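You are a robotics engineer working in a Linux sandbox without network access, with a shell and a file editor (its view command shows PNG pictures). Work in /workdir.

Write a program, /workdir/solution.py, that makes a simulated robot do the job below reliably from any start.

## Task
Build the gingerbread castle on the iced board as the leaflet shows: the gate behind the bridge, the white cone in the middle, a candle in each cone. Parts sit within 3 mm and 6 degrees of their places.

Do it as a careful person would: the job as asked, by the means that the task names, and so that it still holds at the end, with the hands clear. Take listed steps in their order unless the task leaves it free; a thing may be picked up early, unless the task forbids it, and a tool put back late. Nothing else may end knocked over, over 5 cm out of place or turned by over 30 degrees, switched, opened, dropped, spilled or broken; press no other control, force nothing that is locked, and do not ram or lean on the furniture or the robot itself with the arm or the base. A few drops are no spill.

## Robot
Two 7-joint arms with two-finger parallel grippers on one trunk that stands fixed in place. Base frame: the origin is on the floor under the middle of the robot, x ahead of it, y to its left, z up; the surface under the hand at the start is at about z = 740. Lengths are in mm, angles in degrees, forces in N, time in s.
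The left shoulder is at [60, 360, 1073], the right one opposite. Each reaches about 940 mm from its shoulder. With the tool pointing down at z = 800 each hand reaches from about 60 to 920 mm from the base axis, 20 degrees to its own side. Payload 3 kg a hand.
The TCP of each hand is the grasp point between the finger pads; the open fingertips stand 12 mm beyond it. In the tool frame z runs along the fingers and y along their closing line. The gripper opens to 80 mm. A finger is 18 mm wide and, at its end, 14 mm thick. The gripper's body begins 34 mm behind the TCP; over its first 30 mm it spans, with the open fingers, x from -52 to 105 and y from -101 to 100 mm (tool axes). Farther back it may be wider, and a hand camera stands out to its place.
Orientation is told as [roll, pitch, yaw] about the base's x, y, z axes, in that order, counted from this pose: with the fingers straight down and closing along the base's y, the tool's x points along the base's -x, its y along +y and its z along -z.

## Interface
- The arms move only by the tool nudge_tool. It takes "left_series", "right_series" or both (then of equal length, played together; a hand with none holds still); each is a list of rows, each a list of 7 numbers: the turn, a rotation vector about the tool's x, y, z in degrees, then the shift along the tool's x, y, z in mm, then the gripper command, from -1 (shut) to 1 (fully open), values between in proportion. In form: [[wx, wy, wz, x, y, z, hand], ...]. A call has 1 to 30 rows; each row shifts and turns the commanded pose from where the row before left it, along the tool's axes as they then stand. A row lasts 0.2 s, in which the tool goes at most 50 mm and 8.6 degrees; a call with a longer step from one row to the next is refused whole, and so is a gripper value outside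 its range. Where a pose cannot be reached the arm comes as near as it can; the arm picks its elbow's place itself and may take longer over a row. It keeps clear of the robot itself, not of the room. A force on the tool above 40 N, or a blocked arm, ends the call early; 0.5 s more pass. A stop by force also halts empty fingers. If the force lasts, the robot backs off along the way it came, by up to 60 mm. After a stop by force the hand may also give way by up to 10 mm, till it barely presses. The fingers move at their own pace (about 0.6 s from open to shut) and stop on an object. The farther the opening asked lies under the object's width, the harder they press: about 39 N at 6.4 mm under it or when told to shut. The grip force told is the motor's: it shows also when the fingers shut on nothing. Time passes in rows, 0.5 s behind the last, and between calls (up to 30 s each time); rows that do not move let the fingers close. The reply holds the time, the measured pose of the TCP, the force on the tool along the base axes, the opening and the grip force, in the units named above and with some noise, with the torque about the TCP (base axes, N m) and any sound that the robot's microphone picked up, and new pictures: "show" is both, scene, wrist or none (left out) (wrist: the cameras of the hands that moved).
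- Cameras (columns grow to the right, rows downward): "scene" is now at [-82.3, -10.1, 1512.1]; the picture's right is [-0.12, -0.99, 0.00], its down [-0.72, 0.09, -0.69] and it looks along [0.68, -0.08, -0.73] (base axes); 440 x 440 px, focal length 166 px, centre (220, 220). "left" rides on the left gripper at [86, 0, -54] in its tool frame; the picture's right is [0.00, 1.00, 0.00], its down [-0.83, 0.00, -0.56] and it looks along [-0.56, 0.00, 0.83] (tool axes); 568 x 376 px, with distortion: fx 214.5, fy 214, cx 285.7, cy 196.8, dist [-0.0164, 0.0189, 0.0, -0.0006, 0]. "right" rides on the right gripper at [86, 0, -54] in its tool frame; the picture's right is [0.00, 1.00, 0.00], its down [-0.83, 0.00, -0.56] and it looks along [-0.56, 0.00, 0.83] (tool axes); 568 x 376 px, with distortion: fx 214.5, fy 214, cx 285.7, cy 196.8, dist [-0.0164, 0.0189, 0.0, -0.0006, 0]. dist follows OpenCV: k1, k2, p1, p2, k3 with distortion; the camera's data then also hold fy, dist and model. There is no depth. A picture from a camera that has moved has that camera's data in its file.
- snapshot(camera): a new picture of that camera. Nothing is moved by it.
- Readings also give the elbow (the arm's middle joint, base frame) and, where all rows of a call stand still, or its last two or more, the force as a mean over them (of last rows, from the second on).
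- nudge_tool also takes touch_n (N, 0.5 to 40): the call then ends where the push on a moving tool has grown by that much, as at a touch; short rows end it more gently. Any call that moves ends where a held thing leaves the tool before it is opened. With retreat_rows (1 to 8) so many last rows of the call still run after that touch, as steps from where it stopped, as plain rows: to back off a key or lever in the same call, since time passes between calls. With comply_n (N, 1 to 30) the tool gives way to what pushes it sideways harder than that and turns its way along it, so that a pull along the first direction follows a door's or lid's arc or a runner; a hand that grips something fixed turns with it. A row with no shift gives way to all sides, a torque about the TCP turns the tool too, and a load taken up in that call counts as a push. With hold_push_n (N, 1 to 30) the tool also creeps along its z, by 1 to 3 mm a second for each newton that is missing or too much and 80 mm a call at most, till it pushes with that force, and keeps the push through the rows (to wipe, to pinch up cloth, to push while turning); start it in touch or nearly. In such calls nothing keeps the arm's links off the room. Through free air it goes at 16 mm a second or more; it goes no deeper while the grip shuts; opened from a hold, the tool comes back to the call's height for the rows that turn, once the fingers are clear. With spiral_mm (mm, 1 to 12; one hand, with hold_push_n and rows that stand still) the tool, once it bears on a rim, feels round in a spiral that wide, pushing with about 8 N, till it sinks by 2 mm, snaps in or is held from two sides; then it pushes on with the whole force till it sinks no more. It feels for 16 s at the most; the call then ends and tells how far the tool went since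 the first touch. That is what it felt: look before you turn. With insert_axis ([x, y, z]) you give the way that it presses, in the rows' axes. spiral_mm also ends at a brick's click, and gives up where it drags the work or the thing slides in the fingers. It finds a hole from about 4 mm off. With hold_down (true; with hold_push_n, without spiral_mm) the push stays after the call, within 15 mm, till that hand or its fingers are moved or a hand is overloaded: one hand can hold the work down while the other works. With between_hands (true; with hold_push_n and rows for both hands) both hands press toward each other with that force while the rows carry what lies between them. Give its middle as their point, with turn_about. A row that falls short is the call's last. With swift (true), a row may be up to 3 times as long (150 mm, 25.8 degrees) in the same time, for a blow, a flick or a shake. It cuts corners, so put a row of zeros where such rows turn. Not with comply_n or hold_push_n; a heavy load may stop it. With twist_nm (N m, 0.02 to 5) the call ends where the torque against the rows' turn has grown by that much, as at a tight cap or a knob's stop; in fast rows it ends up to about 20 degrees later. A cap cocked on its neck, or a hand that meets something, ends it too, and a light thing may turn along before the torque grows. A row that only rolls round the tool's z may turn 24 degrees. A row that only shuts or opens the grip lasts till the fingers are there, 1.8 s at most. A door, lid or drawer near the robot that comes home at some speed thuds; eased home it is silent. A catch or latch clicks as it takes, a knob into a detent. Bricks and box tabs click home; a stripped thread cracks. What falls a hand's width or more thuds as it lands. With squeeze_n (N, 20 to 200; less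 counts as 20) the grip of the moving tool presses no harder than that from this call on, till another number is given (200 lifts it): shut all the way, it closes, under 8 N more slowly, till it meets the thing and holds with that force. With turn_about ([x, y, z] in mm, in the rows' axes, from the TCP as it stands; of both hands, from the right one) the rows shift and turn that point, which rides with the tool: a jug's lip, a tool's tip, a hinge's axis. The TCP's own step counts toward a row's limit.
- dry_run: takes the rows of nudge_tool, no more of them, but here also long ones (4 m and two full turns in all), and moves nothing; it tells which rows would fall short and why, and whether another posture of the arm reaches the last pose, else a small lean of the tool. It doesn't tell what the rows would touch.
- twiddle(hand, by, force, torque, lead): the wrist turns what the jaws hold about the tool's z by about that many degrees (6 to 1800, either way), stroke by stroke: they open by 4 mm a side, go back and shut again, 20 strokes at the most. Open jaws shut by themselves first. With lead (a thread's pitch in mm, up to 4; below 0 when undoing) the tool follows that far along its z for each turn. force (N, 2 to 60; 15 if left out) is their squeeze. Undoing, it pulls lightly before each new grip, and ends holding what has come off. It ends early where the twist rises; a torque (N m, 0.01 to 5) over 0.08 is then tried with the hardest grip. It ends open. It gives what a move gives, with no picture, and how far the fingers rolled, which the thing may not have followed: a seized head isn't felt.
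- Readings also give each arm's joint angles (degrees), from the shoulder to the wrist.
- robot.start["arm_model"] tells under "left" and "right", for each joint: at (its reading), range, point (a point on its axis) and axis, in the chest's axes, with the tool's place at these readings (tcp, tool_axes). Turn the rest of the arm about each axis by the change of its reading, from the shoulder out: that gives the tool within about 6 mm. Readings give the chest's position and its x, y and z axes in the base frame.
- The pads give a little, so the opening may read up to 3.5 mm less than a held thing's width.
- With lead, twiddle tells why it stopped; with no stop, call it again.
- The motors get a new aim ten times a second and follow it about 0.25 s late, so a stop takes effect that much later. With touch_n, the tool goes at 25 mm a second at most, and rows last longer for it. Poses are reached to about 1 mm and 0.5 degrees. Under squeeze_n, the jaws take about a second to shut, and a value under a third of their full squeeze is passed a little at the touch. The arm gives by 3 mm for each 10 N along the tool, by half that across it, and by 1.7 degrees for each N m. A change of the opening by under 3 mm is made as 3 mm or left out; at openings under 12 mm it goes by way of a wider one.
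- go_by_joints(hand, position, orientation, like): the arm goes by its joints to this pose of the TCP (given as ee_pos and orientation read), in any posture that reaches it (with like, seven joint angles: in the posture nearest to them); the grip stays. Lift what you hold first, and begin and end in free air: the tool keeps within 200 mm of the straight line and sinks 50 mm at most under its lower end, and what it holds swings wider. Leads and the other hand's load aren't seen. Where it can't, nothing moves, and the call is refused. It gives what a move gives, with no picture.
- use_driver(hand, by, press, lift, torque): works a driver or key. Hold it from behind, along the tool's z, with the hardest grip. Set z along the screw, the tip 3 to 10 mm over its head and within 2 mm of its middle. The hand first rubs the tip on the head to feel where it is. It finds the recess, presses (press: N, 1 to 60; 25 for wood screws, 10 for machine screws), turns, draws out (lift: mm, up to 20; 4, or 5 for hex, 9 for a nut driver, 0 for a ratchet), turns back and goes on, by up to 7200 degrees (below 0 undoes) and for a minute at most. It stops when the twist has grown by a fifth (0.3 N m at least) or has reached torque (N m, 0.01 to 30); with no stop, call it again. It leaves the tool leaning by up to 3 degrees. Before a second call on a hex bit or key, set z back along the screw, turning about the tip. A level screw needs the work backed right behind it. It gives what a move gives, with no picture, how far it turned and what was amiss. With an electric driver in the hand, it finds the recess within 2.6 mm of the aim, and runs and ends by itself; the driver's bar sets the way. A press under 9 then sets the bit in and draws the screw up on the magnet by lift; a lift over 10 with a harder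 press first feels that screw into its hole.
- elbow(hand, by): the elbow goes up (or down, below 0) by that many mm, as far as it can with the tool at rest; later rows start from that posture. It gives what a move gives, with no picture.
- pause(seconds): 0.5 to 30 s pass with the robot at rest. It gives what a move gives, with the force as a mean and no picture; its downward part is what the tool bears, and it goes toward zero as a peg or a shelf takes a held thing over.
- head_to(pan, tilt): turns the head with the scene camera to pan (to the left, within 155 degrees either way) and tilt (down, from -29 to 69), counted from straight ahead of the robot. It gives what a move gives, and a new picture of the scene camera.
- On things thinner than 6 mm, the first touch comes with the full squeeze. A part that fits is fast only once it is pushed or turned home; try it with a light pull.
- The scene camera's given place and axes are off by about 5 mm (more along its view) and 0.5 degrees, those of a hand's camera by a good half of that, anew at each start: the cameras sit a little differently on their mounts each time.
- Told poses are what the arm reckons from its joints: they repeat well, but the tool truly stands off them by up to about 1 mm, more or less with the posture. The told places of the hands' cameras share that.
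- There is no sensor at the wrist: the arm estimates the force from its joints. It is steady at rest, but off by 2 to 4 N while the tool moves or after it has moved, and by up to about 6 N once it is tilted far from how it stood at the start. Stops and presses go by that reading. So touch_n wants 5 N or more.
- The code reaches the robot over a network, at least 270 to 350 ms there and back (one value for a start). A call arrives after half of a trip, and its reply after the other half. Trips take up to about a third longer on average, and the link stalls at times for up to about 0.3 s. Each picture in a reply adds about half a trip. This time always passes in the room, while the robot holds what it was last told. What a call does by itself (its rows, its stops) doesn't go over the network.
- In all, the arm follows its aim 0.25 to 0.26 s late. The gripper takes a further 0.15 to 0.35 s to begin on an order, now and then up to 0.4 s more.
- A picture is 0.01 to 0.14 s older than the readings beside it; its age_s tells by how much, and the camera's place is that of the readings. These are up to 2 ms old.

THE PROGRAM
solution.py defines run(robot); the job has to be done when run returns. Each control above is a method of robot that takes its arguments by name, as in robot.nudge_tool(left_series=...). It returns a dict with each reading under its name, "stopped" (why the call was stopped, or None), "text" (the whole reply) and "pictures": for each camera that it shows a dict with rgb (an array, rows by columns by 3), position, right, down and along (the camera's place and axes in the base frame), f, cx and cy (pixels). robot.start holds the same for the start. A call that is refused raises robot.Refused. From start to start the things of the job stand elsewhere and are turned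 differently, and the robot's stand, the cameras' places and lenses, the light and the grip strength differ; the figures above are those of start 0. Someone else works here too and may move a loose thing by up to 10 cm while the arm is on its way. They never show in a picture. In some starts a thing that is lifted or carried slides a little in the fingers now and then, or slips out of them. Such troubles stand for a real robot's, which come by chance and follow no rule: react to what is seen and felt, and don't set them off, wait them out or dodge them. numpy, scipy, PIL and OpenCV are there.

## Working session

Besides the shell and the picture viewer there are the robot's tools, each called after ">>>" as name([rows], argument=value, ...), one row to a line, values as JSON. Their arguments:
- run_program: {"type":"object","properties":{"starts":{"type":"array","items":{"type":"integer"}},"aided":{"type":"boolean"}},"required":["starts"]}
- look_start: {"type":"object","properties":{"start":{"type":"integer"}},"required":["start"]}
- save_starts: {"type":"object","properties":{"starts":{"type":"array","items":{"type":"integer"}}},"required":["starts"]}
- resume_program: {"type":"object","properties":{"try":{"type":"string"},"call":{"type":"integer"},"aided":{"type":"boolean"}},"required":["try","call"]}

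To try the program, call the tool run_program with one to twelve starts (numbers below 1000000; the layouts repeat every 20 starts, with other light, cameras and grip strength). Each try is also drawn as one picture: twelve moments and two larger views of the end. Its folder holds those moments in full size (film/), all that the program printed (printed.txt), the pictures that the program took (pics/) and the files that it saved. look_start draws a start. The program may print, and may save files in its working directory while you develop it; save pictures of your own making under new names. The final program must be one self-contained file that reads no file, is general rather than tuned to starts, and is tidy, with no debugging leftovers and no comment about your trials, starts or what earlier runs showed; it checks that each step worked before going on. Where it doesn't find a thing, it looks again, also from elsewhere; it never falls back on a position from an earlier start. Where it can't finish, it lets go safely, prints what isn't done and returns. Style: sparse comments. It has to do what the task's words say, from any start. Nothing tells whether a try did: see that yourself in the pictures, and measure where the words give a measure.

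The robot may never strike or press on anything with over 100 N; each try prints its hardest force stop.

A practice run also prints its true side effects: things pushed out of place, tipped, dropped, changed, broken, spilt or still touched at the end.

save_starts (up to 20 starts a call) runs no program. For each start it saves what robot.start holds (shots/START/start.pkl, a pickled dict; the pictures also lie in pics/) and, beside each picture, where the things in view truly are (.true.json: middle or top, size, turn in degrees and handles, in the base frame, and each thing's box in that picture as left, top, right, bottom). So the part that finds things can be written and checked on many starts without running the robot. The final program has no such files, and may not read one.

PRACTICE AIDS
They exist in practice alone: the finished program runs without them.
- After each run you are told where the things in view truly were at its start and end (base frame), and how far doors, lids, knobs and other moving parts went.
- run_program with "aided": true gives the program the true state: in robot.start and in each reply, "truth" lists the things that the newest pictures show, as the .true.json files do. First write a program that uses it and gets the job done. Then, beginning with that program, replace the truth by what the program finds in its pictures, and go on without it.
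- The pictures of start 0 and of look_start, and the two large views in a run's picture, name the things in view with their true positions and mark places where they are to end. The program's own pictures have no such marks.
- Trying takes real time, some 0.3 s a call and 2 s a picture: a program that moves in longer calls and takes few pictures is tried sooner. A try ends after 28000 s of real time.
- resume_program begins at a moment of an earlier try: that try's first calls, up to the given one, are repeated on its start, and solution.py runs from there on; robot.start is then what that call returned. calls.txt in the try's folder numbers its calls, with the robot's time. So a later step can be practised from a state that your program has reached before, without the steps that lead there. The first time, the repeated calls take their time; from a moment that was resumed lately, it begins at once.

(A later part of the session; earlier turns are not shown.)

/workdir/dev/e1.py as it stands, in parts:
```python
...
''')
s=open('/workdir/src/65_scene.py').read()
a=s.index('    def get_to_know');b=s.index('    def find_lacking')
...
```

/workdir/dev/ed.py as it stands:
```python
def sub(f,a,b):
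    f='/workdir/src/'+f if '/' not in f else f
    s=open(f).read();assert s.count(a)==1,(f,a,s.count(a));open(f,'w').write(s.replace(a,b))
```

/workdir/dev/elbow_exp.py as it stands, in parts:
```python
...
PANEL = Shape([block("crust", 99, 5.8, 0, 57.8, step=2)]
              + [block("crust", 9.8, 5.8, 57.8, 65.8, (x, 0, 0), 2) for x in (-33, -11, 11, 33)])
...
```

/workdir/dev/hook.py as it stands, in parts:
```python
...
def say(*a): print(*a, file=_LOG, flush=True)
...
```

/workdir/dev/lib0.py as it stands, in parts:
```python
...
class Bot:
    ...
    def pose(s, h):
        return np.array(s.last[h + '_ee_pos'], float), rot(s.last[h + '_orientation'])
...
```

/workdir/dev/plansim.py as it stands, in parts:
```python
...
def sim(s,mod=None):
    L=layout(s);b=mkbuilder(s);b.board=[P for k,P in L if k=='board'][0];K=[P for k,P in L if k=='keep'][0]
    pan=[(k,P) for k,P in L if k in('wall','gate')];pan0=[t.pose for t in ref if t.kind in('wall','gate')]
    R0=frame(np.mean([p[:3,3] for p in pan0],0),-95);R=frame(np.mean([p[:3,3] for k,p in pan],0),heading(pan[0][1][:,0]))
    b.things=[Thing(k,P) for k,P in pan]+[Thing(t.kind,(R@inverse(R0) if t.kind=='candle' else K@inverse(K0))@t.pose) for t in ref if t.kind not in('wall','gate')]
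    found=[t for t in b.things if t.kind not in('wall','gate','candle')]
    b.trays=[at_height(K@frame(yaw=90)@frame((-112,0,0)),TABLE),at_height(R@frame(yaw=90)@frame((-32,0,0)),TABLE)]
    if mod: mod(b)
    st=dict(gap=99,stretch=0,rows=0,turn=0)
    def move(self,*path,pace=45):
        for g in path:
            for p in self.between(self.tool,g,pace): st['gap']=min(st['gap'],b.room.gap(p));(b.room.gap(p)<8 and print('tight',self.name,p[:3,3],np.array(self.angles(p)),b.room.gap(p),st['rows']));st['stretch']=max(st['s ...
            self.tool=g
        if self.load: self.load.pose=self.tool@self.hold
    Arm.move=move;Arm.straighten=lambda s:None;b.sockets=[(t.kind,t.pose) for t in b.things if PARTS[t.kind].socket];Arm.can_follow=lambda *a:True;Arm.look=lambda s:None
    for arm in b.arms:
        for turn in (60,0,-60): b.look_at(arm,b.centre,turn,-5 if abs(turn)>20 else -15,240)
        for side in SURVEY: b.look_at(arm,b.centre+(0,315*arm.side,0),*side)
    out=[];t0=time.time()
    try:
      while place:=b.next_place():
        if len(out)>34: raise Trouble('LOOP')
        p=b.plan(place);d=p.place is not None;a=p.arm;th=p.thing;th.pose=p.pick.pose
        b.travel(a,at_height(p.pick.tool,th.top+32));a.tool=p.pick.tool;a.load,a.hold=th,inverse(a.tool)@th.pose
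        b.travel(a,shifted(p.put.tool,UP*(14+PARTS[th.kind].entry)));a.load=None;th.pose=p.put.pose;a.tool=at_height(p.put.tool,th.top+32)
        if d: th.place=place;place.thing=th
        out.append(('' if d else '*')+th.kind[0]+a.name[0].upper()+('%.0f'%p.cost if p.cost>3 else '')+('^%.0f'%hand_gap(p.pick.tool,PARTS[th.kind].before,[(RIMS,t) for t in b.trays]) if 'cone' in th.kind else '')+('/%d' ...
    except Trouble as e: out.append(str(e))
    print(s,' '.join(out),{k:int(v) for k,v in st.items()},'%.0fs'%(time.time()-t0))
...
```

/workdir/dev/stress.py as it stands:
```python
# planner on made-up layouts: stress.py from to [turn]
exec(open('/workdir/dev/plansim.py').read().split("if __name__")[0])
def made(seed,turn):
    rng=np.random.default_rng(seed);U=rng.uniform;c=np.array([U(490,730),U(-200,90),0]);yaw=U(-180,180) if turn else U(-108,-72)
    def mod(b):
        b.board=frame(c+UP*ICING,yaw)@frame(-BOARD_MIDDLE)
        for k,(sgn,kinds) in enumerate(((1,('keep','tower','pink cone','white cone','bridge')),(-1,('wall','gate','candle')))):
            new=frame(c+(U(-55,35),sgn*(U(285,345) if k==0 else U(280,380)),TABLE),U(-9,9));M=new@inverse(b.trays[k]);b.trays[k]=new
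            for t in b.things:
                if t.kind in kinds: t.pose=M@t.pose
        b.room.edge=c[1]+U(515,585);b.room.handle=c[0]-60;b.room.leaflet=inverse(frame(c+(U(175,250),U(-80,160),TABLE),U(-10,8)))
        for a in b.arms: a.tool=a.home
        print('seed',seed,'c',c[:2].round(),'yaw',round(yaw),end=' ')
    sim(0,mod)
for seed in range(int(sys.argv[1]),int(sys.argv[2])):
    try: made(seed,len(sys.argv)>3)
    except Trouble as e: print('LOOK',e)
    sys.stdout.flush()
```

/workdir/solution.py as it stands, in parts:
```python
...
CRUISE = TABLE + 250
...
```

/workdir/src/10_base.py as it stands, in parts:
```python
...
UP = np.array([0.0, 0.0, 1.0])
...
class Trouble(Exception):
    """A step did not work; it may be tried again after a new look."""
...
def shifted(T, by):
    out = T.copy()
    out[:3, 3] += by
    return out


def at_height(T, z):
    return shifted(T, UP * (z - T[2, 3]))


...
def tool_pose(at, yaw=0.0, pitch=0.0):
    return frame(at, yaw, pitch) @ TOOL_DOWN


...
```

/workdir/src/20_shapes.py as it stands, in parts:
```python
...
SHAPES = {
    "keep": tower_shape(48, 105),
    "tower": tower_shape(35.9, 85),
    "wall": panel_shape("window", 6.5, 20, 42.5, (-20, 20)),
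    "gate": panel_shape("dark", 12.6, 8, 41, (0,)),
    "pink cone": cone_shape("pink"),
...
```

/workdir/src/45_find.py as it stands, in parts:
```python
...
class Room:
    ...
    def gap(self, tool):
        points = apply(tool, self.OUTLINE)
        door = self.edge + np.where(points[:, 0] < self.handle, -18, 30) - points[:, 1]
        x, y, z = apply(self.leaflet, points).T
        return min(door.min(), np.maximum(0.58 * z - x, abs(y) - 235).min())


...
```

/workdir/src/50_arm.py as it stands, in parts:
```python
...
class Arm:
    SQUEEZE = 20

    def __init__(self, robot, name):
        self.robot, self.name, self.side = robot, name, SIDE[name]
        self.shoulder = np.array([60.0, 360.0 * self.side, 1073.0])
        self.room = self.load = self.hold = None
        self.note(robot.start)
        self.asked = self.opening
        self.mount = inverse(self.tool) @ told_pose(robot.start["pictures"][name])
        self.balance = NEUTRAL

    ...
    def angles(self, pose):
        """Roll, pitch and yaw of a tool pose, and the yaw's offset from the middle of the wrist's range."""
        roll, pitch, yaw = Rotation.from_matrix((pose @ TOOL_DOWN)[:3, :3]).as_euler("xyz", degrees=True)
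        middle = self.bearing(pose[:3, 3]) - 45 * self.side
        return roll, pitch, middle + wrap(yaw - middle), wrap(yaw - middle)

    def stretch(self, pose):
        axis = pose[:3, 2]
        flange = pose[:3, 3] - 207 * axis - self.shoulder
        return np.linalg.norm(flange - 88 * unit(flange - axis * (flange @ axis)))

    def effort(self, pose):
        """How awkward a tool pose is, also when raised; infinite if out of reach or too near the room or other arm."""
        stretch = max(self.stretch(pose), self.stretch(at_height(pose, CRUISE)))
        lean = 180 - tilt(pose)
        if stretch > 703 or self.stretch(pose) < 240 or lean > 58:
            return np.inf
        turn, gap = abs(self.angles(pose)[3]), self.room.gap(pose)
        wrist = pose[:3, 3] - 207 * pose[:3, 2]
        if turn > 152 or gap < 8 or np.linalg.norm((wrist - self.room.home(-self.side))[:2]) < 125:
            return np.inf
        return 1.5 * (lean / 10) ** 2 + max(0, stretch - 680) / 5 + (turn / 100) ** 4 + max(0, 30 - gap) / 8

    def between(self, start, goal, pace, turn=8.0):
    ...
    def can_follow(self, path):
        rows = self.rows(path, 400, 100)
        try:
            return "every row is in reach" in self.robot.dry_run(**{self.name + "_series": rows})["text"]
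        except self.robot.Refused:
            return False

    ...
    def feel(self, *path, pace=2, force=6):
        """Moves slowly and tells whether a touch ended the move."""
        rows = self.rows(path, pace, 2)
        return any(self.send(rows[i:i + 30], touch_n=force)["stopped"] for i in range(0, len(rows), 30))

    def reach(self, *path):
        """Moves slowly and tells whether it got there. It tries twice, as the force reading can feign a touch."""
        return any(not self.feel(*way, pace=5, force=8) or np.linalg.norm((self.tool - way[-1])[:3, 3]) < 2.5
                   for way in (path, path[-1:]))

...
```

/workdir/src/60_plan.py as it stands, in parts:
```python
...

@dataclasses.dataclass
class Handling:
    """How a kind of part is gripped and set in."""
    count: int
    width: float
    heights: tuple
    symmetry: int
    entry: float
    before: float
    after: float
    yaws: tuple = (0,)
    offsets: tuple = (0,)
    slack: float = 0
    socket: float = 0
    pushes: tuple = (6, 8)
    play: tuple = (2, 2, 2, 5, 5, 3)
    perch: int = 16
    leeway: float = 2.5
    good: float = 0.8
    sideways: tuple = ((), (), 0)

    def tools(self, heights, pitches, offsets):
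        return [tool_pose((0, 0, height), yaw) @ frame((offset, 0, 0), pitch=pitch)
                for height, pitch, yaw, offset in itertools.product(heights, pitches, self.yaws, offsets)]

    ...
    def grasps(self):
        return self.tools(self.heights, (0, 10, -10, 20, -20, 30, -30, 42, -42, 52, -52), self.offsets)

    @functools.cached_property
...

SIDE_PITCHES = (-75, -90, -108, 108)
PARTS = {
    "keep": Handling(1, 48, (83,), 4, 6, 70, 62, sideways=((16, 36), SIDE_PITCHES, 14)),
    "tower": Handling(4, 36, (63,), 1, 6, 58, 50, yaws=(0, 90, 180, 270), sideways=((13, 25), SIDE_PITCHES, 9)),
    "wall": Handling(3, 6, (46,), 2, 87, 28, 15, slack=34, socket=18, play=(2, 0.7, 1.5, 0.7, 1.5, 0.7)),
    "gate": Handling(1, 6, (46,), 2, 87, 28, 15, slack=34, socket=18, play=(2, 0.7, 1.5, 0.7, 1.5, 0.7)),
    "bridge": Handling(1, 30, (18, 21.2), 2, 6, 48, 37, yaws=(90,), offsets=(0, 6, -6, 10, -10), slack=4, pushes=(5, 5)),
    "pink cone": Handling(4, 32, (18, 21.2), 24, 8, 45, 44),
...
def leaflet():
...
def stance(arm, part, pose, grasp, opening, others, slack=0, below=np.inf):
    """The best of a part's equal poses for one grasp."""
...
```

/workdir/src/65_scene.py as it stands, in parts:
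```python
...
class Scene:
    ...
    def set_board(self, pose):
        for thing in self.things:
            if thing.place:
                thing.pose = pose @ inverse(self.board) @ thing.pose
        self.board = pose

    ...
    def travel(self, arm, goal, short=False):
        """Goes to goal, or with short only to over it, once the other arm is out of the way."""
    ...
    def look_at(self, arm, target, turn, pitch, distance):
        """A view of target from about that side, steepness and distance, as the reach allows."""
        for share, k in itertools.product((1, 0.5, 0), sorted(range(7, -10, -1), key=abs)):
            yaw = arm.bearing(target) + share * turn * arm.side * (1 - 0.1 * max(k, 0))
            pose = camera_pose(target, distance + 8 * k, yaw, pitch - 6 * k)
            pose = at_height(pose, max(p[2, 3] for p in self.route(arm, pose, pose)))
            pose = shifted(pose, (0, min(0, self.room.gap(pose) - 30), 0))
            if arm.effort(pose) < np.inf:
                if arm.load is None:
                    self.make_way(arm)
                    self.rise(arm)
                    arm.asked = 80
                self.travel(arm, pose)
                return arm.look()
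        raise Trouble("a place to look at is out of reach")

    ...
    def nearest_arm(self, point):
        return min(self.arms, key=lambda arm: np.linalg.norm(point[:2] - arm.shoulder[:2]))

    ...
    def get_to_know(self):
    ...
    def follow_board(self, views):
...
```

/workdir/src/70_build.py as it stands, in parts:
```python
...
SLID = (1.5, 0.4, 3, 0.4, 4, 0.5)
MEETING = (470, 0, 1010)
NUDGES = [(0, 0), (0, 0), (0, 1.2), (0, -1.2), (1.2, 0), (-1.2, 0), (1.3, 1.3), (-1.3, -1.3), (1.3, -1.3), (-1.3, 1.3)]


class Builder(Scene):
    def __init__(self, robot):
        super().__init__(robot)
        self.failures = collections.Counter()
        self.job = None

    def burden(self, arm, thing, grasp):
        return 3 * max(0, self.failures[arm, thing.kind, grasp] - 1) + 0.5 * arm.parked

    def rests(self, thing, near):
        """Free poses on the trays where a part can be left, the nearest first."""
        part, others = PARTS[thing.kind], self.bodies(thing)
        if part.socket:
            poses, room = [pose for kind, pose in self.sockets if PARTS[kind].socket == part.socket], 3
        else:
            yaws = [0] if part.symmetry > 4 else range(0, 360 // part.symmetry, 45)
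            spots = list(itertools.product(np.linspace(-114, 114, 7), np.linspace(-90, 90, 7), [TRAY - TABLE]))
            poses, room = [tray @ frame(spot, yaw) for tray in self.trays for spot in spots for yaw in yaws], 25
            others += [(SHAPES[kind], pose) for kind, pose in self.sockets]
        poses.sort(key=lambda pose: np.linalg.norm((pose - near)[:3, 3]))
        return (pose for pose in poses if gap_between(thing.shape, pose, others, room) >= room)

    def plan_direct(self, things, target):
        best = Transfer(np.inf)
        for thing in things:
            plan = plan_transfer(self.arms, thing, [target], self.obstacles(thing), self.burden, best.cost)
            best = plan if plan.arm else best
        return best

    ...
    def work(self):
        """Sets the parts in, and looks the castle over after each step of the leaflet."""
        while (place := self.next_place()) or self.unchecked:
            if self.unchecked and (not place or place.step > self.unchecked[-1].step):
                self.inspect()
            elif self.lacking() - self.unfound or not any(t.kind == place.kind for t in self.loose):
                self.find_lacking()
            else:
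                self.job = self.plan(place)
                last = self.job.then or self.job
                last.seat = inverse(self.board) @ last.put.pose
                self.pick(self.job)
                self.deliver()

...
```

```bash
cd /workdir && python3 - <<'EOF'
import sys; sys.path.insert(0,'dev')
from ed import sub
f='src/60_plan.py'
sub(f,'''    offsets: tuple = (0,)
    slack''','''    offsets: tuple = (0,)
    lean: float = 52
    slack''')
sub(f,'''        return self.tools(self.heights, (0, 10, -10, 20, -20, 30, -30, 42, -42, 52, -52), self.offsets)
''','''        return self.tools(self.heights, [pitch for pitch in PITCHES if abs(pitch) <= self.lean], self.offsets)
''')
sub(f,'''SIDE_PITCHES = (-75, -90, -108, 108)
''','''PANEL = dict(width=6, heights=(46,), symmetry=2, entry=87, before=28, after=15, lean=30, slack=34, socket=18,
             play=(2, 0.7, 1.5, 0.7, 1.5, 0.7))
''')
sub(f,'''@dataclasses.dataclass
class Handling:''','''PITCHES = (0, 10, -10, 20, -20, 30, -30, 42, -42, 52, -52)
SIDE_PITCHES = (-75, -90, -108, 108)


@dataclasses.dataclass
class Handling:''')
sub(f,'''    "wall": Handling(3, 6, (46,), 2, 87, 28, 15, slack=34, socket=18, play=(2, 0.7, 1.5, 0.7, 1.5, 0.7)),
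    "gate": Handling(1, 6, (46,), 2, 87, 28, 15, slack=34, socket=18, play=(2, 0.7, 1.5, 0.7, 1.5, 0.7)),
''','''    "wall": Handling(3, **PANEL),
    "gate": Handling(1, **PANEL),
''')
f='src/70_build.py'
sub(f,'''        self.job = None

    def burden''','''        self.job, self.begun = None, False

    def burden''')
sub(f,'''    def rests(self, thing, near):''','''    def within_reach(self, place):
        """Tells whether an arm that can get hold of the part will also be at ease at its place."""
        part, arms = PARTS[place.kind], self.arms
        built = [(SHAPES[p.kind], self.board @ p.pose) for p in self.places if p.step < place.step]
        if part.socket:
            arms = [self.nearest_arm(pose[:3, 3]) for kind, pose in self.sockets if kind == place.kind][:1] or arms
        return any(stance(arm, part, self.board @ place.pose, grasp, part.after, built, part.slack).cost < 20
                   for grasp in part.grasps for arm in arms)

    def pull_board(self):
        """Draws the empty board a little nearer, with the fingertips in its middle pocket."""
        arm = self.nearest_arm(self.centre)
        self.follow_board([self.look_at(arm, self.centre, 0, 0, 240)])
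        tool = min((self.board @ tool_pose(UP * 2, yaw) for yaw in range(0, 360, 90)), key=lambda p: abs(arm.angles(p)[3]))
        arm.asked = 0
        self.travel(arm, shifted(tool, UP * 20))
        arm.feel(tool)
        if (arm.tool - tool)[2, 3] < 4:
            tool = shifted(tool, UP * 3.5)
            arm.move(tool)
            arm.feel(shifted(tool, (-PULL - 16, 0, 0)), pace=4, force=20)
            self.set_board(shifted(self.board, (min(0, (arm.tool - tool)[0, 3] + 16), 0, 0)))
        arm.move(shifted(arm.tool, (4, 0, 0)), shifted(arm.tool, (4, 0, 30)), pace=10)
        self.follow_board([self.look_at(arm, self.centre, 0, 0, 240)])

    def rests(self, thing, near):''')
sub(f,'''MEETING = (470, 0, 1010)
''','''MEETING = (470, 0, 1010)
PULL = 38
''')
sub(f,'''looks the castle over after each step of the leaflet."""
''','''looks the castle over after each step of the leaflet."""
        if not self.begun:
            self.begun = True
            if not all(self.within_reach(place) for place in self.places if place.step < 5):
                self.pull_board()
''')
f='dev/plansim.py'
sub(f,"    out=[];t0=time.time()\n","    out=[];t0=time.time()\n    if not all(b.within_reach(p) for p in b.places if p.step<5): out.append('PULL');b.board=shifted(b.board,(-PULL,0,0))\n")
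sub(f,"        if d: th.place","        b.failures[place if d else th]+=1\n        if d: th.place")
EOF
(timeout 560 python3 dev/stress.py 4 50 > /tmp/s1.txt 2>&1 & (timeout 100 python3 dev/plansim.py 17 14 19 10 2; timeout 460 python3 dev/stress.py 118 150 turn) > /tmp/s2.txt 2>&1; wait); cat /tmp/s1.txt /tmp/s2.txt | sed -e "s/\^[0-9]*//g; s/'//g; s/rows: [0-9]*, //; s/, turn: [0-9]*//; s/ 0 / /" | grep -E "PULL|no way|LO|tight|\*|gap: [0-9-],|stretch: 7[01][4-9]|^1[0479] |^2 " | cut -c1-230; wc -l /tmp/s[12].txt
```

```text
seed 4 c [716. -52.] yaw -73 PULL kL *tL4 tR3 tL tL tL wR11 wR7 *gR there is no way to bring a wall to its place {gap: 27, stretch: 690} 4s
seed 6 c [ 619. -100.] yaw -95 kL tL tR4 tL tL5 wR7 wR7 wR7 gR7 bL18/20 pR pR pL8/10 pL20/20 wL cR cR cR cR cR {gap: 8, stretch: 690} 6s
seed 9 c [ 699. -117.] yaw -86 kL13/20 *tL tR tL24/20 tL13/20 tL7/10 wR9 wR7 *gR there is no way to bring a wall to its place {gap: 22, stretch: 693} 2s
seed 10 c [ 719. -140.] yaw -78 kL29/30 tR4/10 *tL4 tR4/10 tR29/30 tL wR11 wR7 *gR there is no way to bring a wall to its place {gap: 31, stretch: 695} 2s
seed 13 c [698.  48.] yaw -79 PULL kL tL4/10 tL tL tL wR25/20 wR7 wR12/10 gR7 bL18/20 pL4/10 pL pL pL wL cL3/10 cL cR cR cR {gap: 82, stretch: 695} 5s
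seed 14 c [689. -95.] yaw -83 kL5/10 *tL tR tL7/10 tL7/10 tL5/10 wR9 wR7 wR9 gR7 bL18/20 pR4/10 pR4/10 pL5/10 pL wL4/10 cR cR3/10 cR cR cR {gap: 24, stretch: 692} 7s
seed 17 c [ 693. -153.] yaw -88 kL17/20 tR *tL5 tR5 tR15/20 tL wR7 wR7 wR7 gR7 bL18/20 pR pR pR6/10 pL wR cR cR cR cR cR {gap: 17, stretch: 695} 6s
seed 27 c [ 657. -109.] yaw -104 kL3/10 tR5/10 *tL6 tR4/10 tL tL wR7 wR7 wR7 gR7 bL17/20 pR pR pL pL wL4/10 cR cR cR cR cR {gap: 21, stretch: 681} 7s
seed 28 c [694.  57.] yaw -80 PULL kL tL4/10 tL tL tL wR24/20 wR7 wR14/10 gR7 bL18/20 pL3 pL pL pL wL cR4/10 cL6/10 cR cR cR {gap: 68, stretch: 694} 5s
seed 31 c [ 707. -180.] yaw -84 *kL4/10 kR tR4/10 *tL6 tR4/10 tR17/20 tL4/10 wR7 wR7 wR7 gR7 bL18/20 pR pR pR24/10 pL3 wR5/10 cR cR cR cR cR {gap: 19, stretch: 698} 6s
seed 46 c [ 707. -178.] yaw -98 *kL4/10 kR tR6/10 *tL6 tR5/10 tL4/10 *tL12/10 tR5/10 wR7 wR7 wR14/10 gR7 bL17/20 pR4 pR pL5 pR20/20 wR6/10 cR3/10 cR cR cR cR {gap: 23, stretch: 696} 8s
seed 47 c [668.  19.] yaw -91 kL tL tL6/10 tL tL wR12/10 wR10 wR7 gR7 bL17/20 pL pL5/10 pL9/10 pL23/10 wL cL cR cR cR cR {gap: 9, stretch: 692} 6s
seed 49 c [577. -28.] yaw -94 kL tL tL tL tL wR7 wR7 wR7 gR7 bL17/20 pL pL pL pL19/20 wL cR cR cR cR cR {gap: 9, stretch: 669} 6s
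17 kL8/10 tR20/20 tL17/20 tL9/10 tL wR13/10 wR7 wR10 gR7 bL18/20 pR4/10 pR5/10 pL7/10 pL wL7/10 cR3 cR4/10 cR cR cR {gap: 21, stretch: 698} 6s
14 *kL kR tR tR11/10 *tL tR tL4/10 wR7 wR7 wR7 gR7 bR17/20 pR pR pR pL4/10 wR cR cR cR cR cR {gap: 31, stretch: 695} 7s
19 kL tL tL tL tL wR8 wR9 wR7 gR7 bL17/20 pL pL pL pL5 wL cL cL cL cR cR {gap: 14, stretch: 683} 5s
10 kL tL3/10 tL tL tL wR7 wR7 wR7 gR7 bL17/20 pR pL pL pL wL cR cR cR cR cR {gap: 19, stretch: 693} 6s
2 kL tL tR7/10 tL tL wR7 wR7 wR7 gR7 bL17/20 pL pR4 pL pL wL cL cR cR cR cR {gap: 34, stretch: 689} 6s
seed 118 c [713.  72.] yaw -80 PULL kL tL3/10 tL tL tL *gR *gR *cR *cR *cR *cR *cR *cR there is no way to bring a wall to its place {gap: 78, stretch: 672} 3s
seed 119 c [719.  12.] yaw 115 PULL kL tL5/10 tL tL tL gR9 wR7 wR7 wR11 *wL there is no way to bring a bridge to its place {gap: 86, stretch: 696} 227s
seed 120 c [ 695. -183.] yaw -90 *kL4/10 kR tR3/10 *tL6 tR4/10 *tL tR tL13/20 wR7 wR7 wR7 gR7 bL17/20 pR pR pR6/10 pL wR4 cR cR cR cR cR {gap: 21, stretch: 690} 8s
seed 121 c [ 642. -114.] yaw 117 kL tR4/10 tL tL6/10 tL gR7 wR7 wR7 wR7 *bL28 bR28/10 pR pR pL6 pL4 wL cR cR cR cR cR {gap: 8, stretch: 695} 21s
seed 131 c [645. -26.] yaw 12 kL tL4/10 tL tL tL4 wR7 gR7 wR7 wR7 *bL20 bR20/20 pR pL pL pL wL cR cR cR cR cR {gap: 62, stretch: 686} 25s
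seed 133 c [724. -51.] yaw -50 PULL kL3/10 tL20/20 tL *tL7/10 tR3 tL6/10 wR12 wR7 *gR there is no way to bring a wall to its place {gap: 31, stretch: 696} 3s
seed 134 c [722. -54.] yaw 16 PULL kL4/10 tL20/20 tL tL8/10 tL13/20 wR8 gR7 wR7 there is no way to bring a wall to its place {gap: 31, stretch: 695} 1s
seed 137 c [ 696. -120.] yaw -26 kL3/10 tR17/20 *tL tR tL tL5/10 wR7 wR7 gR7 wR7 *bL18 bR18/20 pR4/10 pR pL pL wL4/10 cR4/10 cR cR cR cR {gap: 26, stretch: 687} 13s
seed 138 c [628.  28.] yaw 22 kL tL tL tL tL wR7 gR7 wR7 wR7 *bL22 bR20/20 pL pL pL pL wL cL cL cR cR cR {gap: 37, stretch: 669} 20s
seed 139 c [590. -32.] yaw -129 kL tL tL tL tL wR7 wR7 *gR there is no way to bring a wall to its place {gap: 26, stretch: 667} 1s
seed 140 c [650. -20.] yaw 75 kL tL tL tL tL gR7 wR7 wR7 wR7 *bL37/10 bR30/10 pL pL pL pL wL cL cR cR cR cR {gap: 25, stretch: 690} 28s
   46 /tmp/s1.txt
   30 /tmp/s2.txt
   76 total
```

```bash
cd /workdir && cat > dev/t8.py <<'EOF'
exec(open('/workdir/dev/stress.py').read().split("for seed in")[0])
_p=Builder.plan
def plan(self,place):
    ts=[t for t in self.loose if t.kind==place.kind];d=self.plan_direct(ts,self.board@place.pose)
    if not d.arm and place.step==3:
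        a=self.arms[0];part=PARTS[place.kind]
        for P in [t.pose for t in ts]+[self.board@place.pose]:
            print('\n   ',P[:3,3].round(),[(round(a.stretch(T)),round(a.stretch(at_height(T,950))),round(self.room.gap(T))) for T in (P@t@part.grasps[k] for t in part.turns for k in (0,3,4))],end='')
        raise Trouble('\nX')
    return _p(self,place)
Builder.plan=plan
for seed in map(int,sys.argv[1:]): made(seed,seed>=100)
EOF
python3 dev/t8.py 4 9 10 118 133 134 139 | grep -v "^X" | cut -c1-160
```

```text
seed 4 c [716. -52.] yaw -73 
    [ 852. -336.  744.] [(708, 709, 53), (718, 717, 67), (707, 705, 44), (708, 709, 53), (707, 705, 44), (718, 717, 67)]
    [681.  14. 758.] [(640, 642, 244), (583, 575, 284), (712, 718, 205), (640, 642, 284), (712, 718, 261), (583, 575, 284)]0 PULL kL *tL4 tR3 tL tL tL wR11 wR7 
seed 9 c [ 699. -117.] yaw -86 
    [ 839. -507.  744.] [(709, 710, 59), (715, 714, 75), (710, 709, 39), (709, 710, 49), (710, 709, 37), (715, 714, 63)]
    [717. -54. 758.] [(640, 642, 176), (585, 577, 221), (709, 715, 136), (640, 642, 218), (709, 715, 195), (585, 577, 223)]0 kL13/20 *tL tR tL24/20 tL13/20 tL7/
seed 10 c [ 719. -140.] yaw -78 
    [ 845. -507.  744.] [(715, 716, 116), (730, 730, 123), (708, 706, 91), (715, 716, 116), (708, 706, 91), (730, 730, 123)]
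    [728. -75. 758.] [(642, 644, 191), (584, 576, 236), (715, 720, 151), (642, 644, 234), (715, 720, 210), (584, 576, 240)]0 kL29/30 tR4/10 *tL4 tR4/10 tR29/30 
seed 118 c [713.  72.] yaw -80 
    [ 838. -304.  744.] [(696, 697, 140), (694, 692, 168), (706, 706, 123), (696, 697, 192), (706, 706, 153), (694, 692, 215)]
    [ 722. -301.  744.] [(582, 583, 225), (580, 577, 234), (594, 594, 196), (582, 583, 220), (594, 594, 196), (580, 577, 229)]
    [ 664. -300.  744.] [(525, 526, 225), (522, 520, 231), (538, 537, 211), (525, 526, 226), (538, 537, 211), (522, 520, 231)]
    [758.  86. 758.] [(743, 745, 95), (774, 776, 96), (721, 719, 88), (743, 745, 95), (721, 719, 88), (774, 776, 96)]0 PULL kL tL3/10 tL tL tL 
seed 133 c [724. -51.] yaw -50 
    [ 862. -417.  744.] [(720, 721, 112), (731, 730, 139), (718, 716, 95), (720, 721, 163), (718, 716, 129), (731, 730, 186)]
    [663.  10. 758.] [(623, 625, 260), (564, 556, 272), (696, 702, 240), (623, 625, 260), (696, 702, 247), (564, 556, 272)]0 PULL kL3/10 tL20/20 tL *tL7/10 tR3 
seed 134 c [722. -54.] yaw 16 
    [ 853. -412.  744.] [(711, 712, 79), (713, 712, 93), (717, 716, 59), (711, 712, 84), (717, 716, 70), (713, 712, 102)]
    [619. -50. 758.] [(555, 558, 278), (544, 543, 268), (575, 577, 286), (555, 558, 278), (575, 577, 286), (544, 543, 268)]0 PULL kL4/10 tL20/20 tL tL8/10 tL13/
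seed 139 c [590. -32.] yaw -129 
    [ 723. -322.  744.] [(581, 582, -28), (590, 589, -21), (582, 580, -29), (581, 582, -27), (582, 580, -29), (590, 589, -21)]
    [568. -94. 758.] [(489, 493, 189), (522, 525, 174), (469, 466, 196), (489, 493, 172), (469, 466, 196), (522, 525, 134)]0 kL tL tL tL tL wR7 wR7 
```

```bash
cd /workdir && python3 - <<'EOF'
import sys; sys.path.insert(0,'dev')
from ed import sub
f='src/50_arm.py'
sub(f,"if stretch > 703 or","if stretch > 722 or")
sub(f,'''        return 1.5 * (lean / 10) ** 2 + max(0, stretch - 680) / 5 + (turn / 100) ** 4 + max(0, 30 - gap) / 8
''','''        reach = max(0, stretch - 680) / 5 + self.STRAIN * (stretch > 703)
        return 1.5 * (lean / 10) ** 2 + reach + (turn / 100) ** 4 + max(0, 30 - gap) / 8
''')
sub(f,'''    SQUEEZE = 20
''','''    SQUEEZE = 20
    STRAIN = 100
''')
sub('src/65_scene.py',"if arm.effort(pose) < np.inf:","if arm.effort(pose) < arm.STRAIN:")
EOF
cat > dev/r3.py <<'EOF'
def run(robot):
    b = Builder(robot); b.get_to_know(); b.begun = True
    say('reach', [b.within_reach(p) for p in b.places[:10]])
    b.pull_board(); say('board', b.centre)
    a = b.arms[0]
    for st in (712, 717, 721):
        x = 830.
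        while a.stretch(tool_pose((x, -560, CRUISE), 90)) < st: x += .5
        T = tool_pose((x, -560, 790), 90); say('stretch', st, x, a.stretch(T), a.can_follow([shifted(T, UP * 130), T]))
        try:
            b.travel(a, at_height(T, 950)); say('top', (a.tool - T)[:3, 3], a.joints)
            a.move(at_height(T, 845)); say(a.reach(T), a.joints); a.move(at_height(T, 810), pace=8); b.travel(a, a.home); say(a.joints)
        except Trouble: pass
    print(_LAST['r']['clock'])
EOF
cat src/[0-9]*.py dev/hook.py dev/r3.py > solution.py
(timeout 300 python3 dev/stress.py 4 11 > /tmp/s1.txt 2>&1 & timeout 300 python3 dev/stress.py 133 135 turn > /tmp/s2.txt 2>&1; wait); cat /tmp/s1.txt /tmp/s2.txt | sed -e "s/\^[0-9]*//g; s/'//g; s/rows: [0-9]*, //; s/, turn: [0-9]*//; s/ 0 / /" | cut -c1-230
```

```text
seed 4 c [716. -52.] yaw -73 PULL kL *tL4 tR3 tL tL tL wR11 wR7 wR114 gR7 bL18/20 pR4/10 pL pL3 pL wL cR cR3/10 cR cR cR {gap: 27, stretch: 708} 10s
seed 5 c [683.  34.] yaw -89 kL tL7/10 tL tL tL wL23/20 wR7 wR10/10 gR7 bL17/20 pL6/10 pL pL pL wL cR4/10 cL cL cR cR {gap: 71, stretch: 693} 7s
seed 6 c [ 619. -100.] yaw -95 kL tL tR4 tL tL5 wR7 wR7 wR7 gR7 bL18/20 pR pR pL8/10 pL20/20 wL cR cR cR cR cR {gap: 8, stretch: 690} 8s
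seed 7 c [640.  60.] yaw -80 kL tL tL tL tL wR14/10 wR7 wR8 gR7 bL18/20 pL pL pL pL wL cL cL cR cR cR {gap: 48, stretch: 694} 6s
seed 8 c [568.  86.] yaw -97 kL tL tL tL tL wL7 wR8 wR7 gR7 bL17/20 pL pL pL pL4 wL cL cL cL cL cR {gap: 12, stretch: 654} 7s
seed 9 c [ 699. -117.] yaw -86 kL13/20 *tL tR tL24/20 tL13/20 tL7/10 wR9 wR7 wR114 gR7 bL17/20 pR4 pR4/10 pL8/10 pL wL8/10 cR cR3/10 cR cR cR {gap: 22, stretch: 709} 10s
seed 10 c [ 719. -140.] yaw -78 kL29/30 tR4/10 *tL4 tR4/10 tR29/30 tL wR11 wR7 wR115 gR7 bL18/20 pR4 pR4/10 pR17/20 pL wR5/10 cR3/10 cR3/10 cR cR cR {gap: 31, stretch: 715} 9s
seed 133 c [724. -51.] yaw -50 PULL kL3/10 tL20/20 tL *tL7/10 tR3 tL6/10 wR12 wR7 wR131/20 gR7 bL19/20 pR15/20 pL pL6/10 pL wL cR4/10 cR cR cR cR {gap: 29, stretch: 716} 10s
seed 134 c [722. -54.] yaw 16 PULL kL4/10 tL20/20 tL tL8/10 tL13/20 wR8 gR7 wR7 wR114 *bL24 bR21/20 pR15/20 pL pL pL wL cR cR3/10 cR cR cR {gap: 31, stretch: 711} 19s
```

>>> run_program(starts=[17], aided=true)

```text
start 17: the program ran to its end; ended at 160 s after 65 calls; force stops 0; side effects: none; picture: runs/024_start17/film.png
truly, at the start (base frame, mm): iced cake board middle [709.0, -93.0, 749.0], turned -83.0 degrees; big gingerbread tower middle [820.0, 212.0, 800.0], turned -88.0 degrees; grooved gingerbread tower middle [816.0, 302.0, 790.0], turned -88.0 degrees; grooved gingerbread tower middle [824.0, 122.0, 790.0], turned -88.0 degrees; grooved gingerbread tower middle [736.0, 298.0, 790.0], turned 2.0 degrees; grooved gingerbread tower middle [744.0, 119.0, 790.0], turned 92.0 degrees; gingerbread gate panel middle [768.0, -432.0, 777.0], turned -89.0 degrees; gingerbread window panel middle [826.0, -431.0, 777.0], turned -89.0 degrees; gingerbread window panel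 middle [710.0, -433.0, 777.0], turned -89.0 degrees; gingerbread window panel middle [652.0, -434.0, 777.0], turned -89.0 degrees; pink wafer cone middle [659.0, 295.0, 769.0], turned -88.0 degrees; birthday candle middle [585.0, -355.0, 772.0], turned -89.0 degrees; pink wafer cone middle [667.0, 115.0, 769.0], turned -88.0 degrees; birthday candle middle [586.0, -395.0, 772.0], turned -89.0 degrees; pink wafer cone middle [586.0, 292.0, 769.0], turned -88.0 degrees; birthday candle middle [586.0, -435.0, 772.0], turned -89.0 degrees
truly, at the end (base frame, mm): iced cake board middle [709.0, -93.0, 749.0], turned -83.0 degrees; big gingerbread tower middle [820.0, 212.0, 800.0], turned -88.0 degrees; grooved gingerbread tower middle [816.0, 302.0, 790.0], turned -88.0 degrees; grooved gingerbread tower middle [824.0, 122.0, 790.0], turned -88.0 degrees; grooved gingerbread tower middle [736.0, 298.0, 790.0], turned 2.0 degrees; grooved gingerbread tower middle [744.0, 119.0, 790.0], turned 92.0 degrees; gingerbread gate panel middle [768.0, -432.0, 777.0], turned -89.0 degrees; gingerbread window panel middle [826.0, -431.0, 777.0], turned -89.0 degrees; gingerbread window panel middle [710.0, -433.0, 777.0], turned -89.0 degrees; gingerbread window panel middle [652.0, -434.0, 777.0], turned -89.0 degrees; pink wafer cone middle [659.0, 295.0, 769.0], turned -88.0 degrees; birthday candle middle [585.0, -355.0, 772.0], turned -89.0 degrees; pink wafer cone middle [667.0, 115.0, 769.0], turned -88.0 degrees; birthday candle middle [586.0, -395.0, 772.0], turned -89.0 degrees; pink wafer cone middle [586.0, 292.0, 769.0], turned -88.0 degrees; birthday candle middle [586.0, -435.0, 772.0], turned -89.0 degrees
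159.4
```

```bash
cd /workdir; cat runs/024_start17/log.txt | head -80; cat dev/r3.py; cat runs/024_start17/printed.txt | head -60
```

```text
  look 1 right [646.9 -51.4 898. ] [  0.   -4.9 -36.7] open 79.9 t=6 elb [ 266. -256. 1304.]
  look 2 right [ 618.7 -121.1  893.7] [  0.  -15.2  22.8] open 79.9 t=11 elb [ 242. -315. 1341.]
  look 3 right [ 688.1 -148.1  897.6] [ 0.1 -5.  83.2] open 79.9 t=16 elb [ 290. -322. 1301.]
      fit board [-4.6  1.2 -0.2 -0.  -0.   1.5] q0.86 n1702 sd [0.1 0.1 0.2 0.  0.  0.1] T(d[ 0.2 -1.1  0.1] yaw-83 tilt0) lens [0.9 0.6 4.4 0.  0.2 0.2]
  look 4 right [ 605.3 -399.5  953. ] [-0.1 -4.9 -3.8] open 79.9 t=22 elb [ 179. -367. 1377.]
  look 5 right [ 704.4 -414.   960.6] [-0.1 20.  55.7] open 79.9 t=26 elb [ 289. -361. 1306.]
  look 6 right [ 689.3 -369.1  954.8] [  0.   10.3 -64.3] open 79.9 t=33 elb [ 261. -378. 1330.]
  search 5.4s [('gate', 768, -430, 744, 91, 0), ('wall', 826, -429, 744, 90, 0), ('wall', 652, -432, 743, 90, 0), ('wall', 710, -431, 743, 90, 0), ('candle', 588, -513, 743, 0, 0), ('candle', 586, -434, 744, 0, 0), ('candle', 587, -473, 744, 0, 0), ('candle', 585, -353, 743, 0, 0), ('candle', 586, -393, 744, 0, 0)] unsure []
  look 7 left [ 652.8 -117.4  898.7] [-0.1 -5.  25. ] open 79.9 t=51 elb [ 285.  175. 1221.]
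  look 8 left [639.3 -43.9 893.1] [  0.1 -14.9 -34.8] open 79.9 t=56 elb [ 263.  226. 1291.]
  look 9 left [714.1 -31.1 898.7] [ -0.1  -5.1 -94.9] open 79.9 t=62 elb [ 315.  218. 1220.]
      fit board [ 0.4  0.3  0.1 -0.  -0.   1.5] q0.77 n1702 sd [0.1 0.1 0.2 0.  0.  0.1] T(d[-0.1 -0.2 -0.1] yaw-83 tilt0) lens [ 1.2  0.8 -1.4 -0.  -0.  -0.1]
  look 10 left [606.4 243.8 953.2] [  0.1  -5.  -12. ] open 79.9 t=67 elb [ 183.  320. 1373.]
  look 11 left [706.7 229.9 959.8] [  0.1  20.  -72.2] open 79.9 t=72 elb [ 282.  269. 1295.]
  look 12 left [680.2 189.5 956. ] [ 0.3  9.9 48.2] open 79.9 t=79 elb [ 263.  296. 1321.]
  search 5.1s [('keep', 820, 212, 744, 2, 0), ('tower', 744, 118, 743, 92, 0), ('tower', 816, 302, 743, -87, 0), ('tower', 736, 298, 743, 3, 0), ('tower', 824, 122, 743, -87, 0), ('white cone', 663, 204, 744, 0, 0), ('pink cone', 659, 295, 744, 0, 0), ('pink cone', 667, 115, 744, 0, 0), ('pink cone', 590, 201, 744, 0, 0), ('pink cone', 586, 292, 744, 0, 0), ('bridge', 740, 208, 743, 92, 0)] unsure []
reach [True, True, True, True, True, True, True, True, True, True]
  look 13 right [ 663.9 -111.7  902.1] [ 0.2  0.3 22.1] open 79.9 t=94 elb [ 279. -297. 1307.]
      fit board [-0.9 -0.2 -0.   0.   0.  -0. ] q0.91 n526 sd [0.1 0.1 0.2 0.1 0.1 0.1] T(d[ 0.1 -1.1  0.1] yaw-83 tilt0)
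    stop right stopped in row 11 (right hand): touch [] [-1.8, 0.8, 4.1] t=104 [730.4 -89.6 764.2] open 0.0
    feel True err [-0.2 -0.5  4.2] [-0.   0.4 -0.1] F [-1.8, 0.8, 4.1]
  look 14 right [ 664.4 -110.2  903.4] [ 0.3 -0.1 22.3] open 79.6 t=111 elb [ 269. -273. 1308.]
      fit board [ 0.  -0.1 -0.1  0.   0.  -0. ] q0.91 n526 sd [0.1 0.1 0.2 0.1 0.1 0.1] T(d[ 0.3 -1.1  0.1] yaw-83 tilt0)
board [708.7 -91.9 757.9]
stretch 712 830.0 711.6201080305984 True
top [ -0.9  -0.4 160.9] [ -16.6   60.1    4.6   42.2   -3.9   78.  -103.6]
    feel False err [ 0.4 -0.1  0.2] [ 0.2 -0.1 -0.1] F [0.7, 0.2, 1.6]
True [ -16.6   72.2    4.5   43.9   -4.6   63.8 -103.3]
[ -7.4 -51.9   6.  165.    4.8  66.8  -5.1]
stretch 717 830.0 711.6201080305984 True
top [ -0.1   1.2 160.6] [ -14.2   60.5   -0.5   41.5    0.3   78.2 -104.6]
    feel False err [-1.  -0.3 -1.1] [ 0.2 -0.4  0.1] F [0.9, 0.3, 0.0]
True [ -14.9   72.     0.4   44.4    0.1   63.5 -104.7]
[ -6.2 -52.1   3.5 164.9   2.9  67.3  -5.4]
stretch 721 833.0 714.5075736953804 True
top [  0.5   1.7 158.9] [ -13.5   63.    -2.2   37.3    1.9   80.  -105. ]
    feel False err [ 0.2  0.5 -0.3] [ 0.1 -0.  -0.1] F [-1.6, 2.2, 1.5]
True [ -13.9   74.    -1.4   40.5    1.5   65.4 -105. ]
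[ -2.4 -51.8   0.6 164.9   0.6  66.8  -1.9]
def run(robot):
    b = Builder(robot); b.get_to_know(); b.begun = True
    say('reach', [b.within_reach(p) for p in b.places[:10]])
    b.pull_board(); say('board', b.centre)
    a = b.arms[0]
    for st in (712, 717, 721):
        x = 830.
        while a.stretch(tool_pose((x, -560, CRUISE), 90)) < st: x += .5
        T = tool_pose((x, -560, 790), 90); say('stretch', st, x, a.stretch(T), a.can_follow([shifted(T, UP * 130), T]))
        try:
            b.travel(a, at_height(T, 950)); say('top', (a.tool - T)[:3, 3], a.joints)
            a.move(at_height(T, 845)); say(a.reach(T), a.joints); a.move(at_height(T, 810), pace=8); b.travel(a, a.home); say(a.joints)
        except Trouble: pass
    print(_LAST['r']['clock'])
159.4
```

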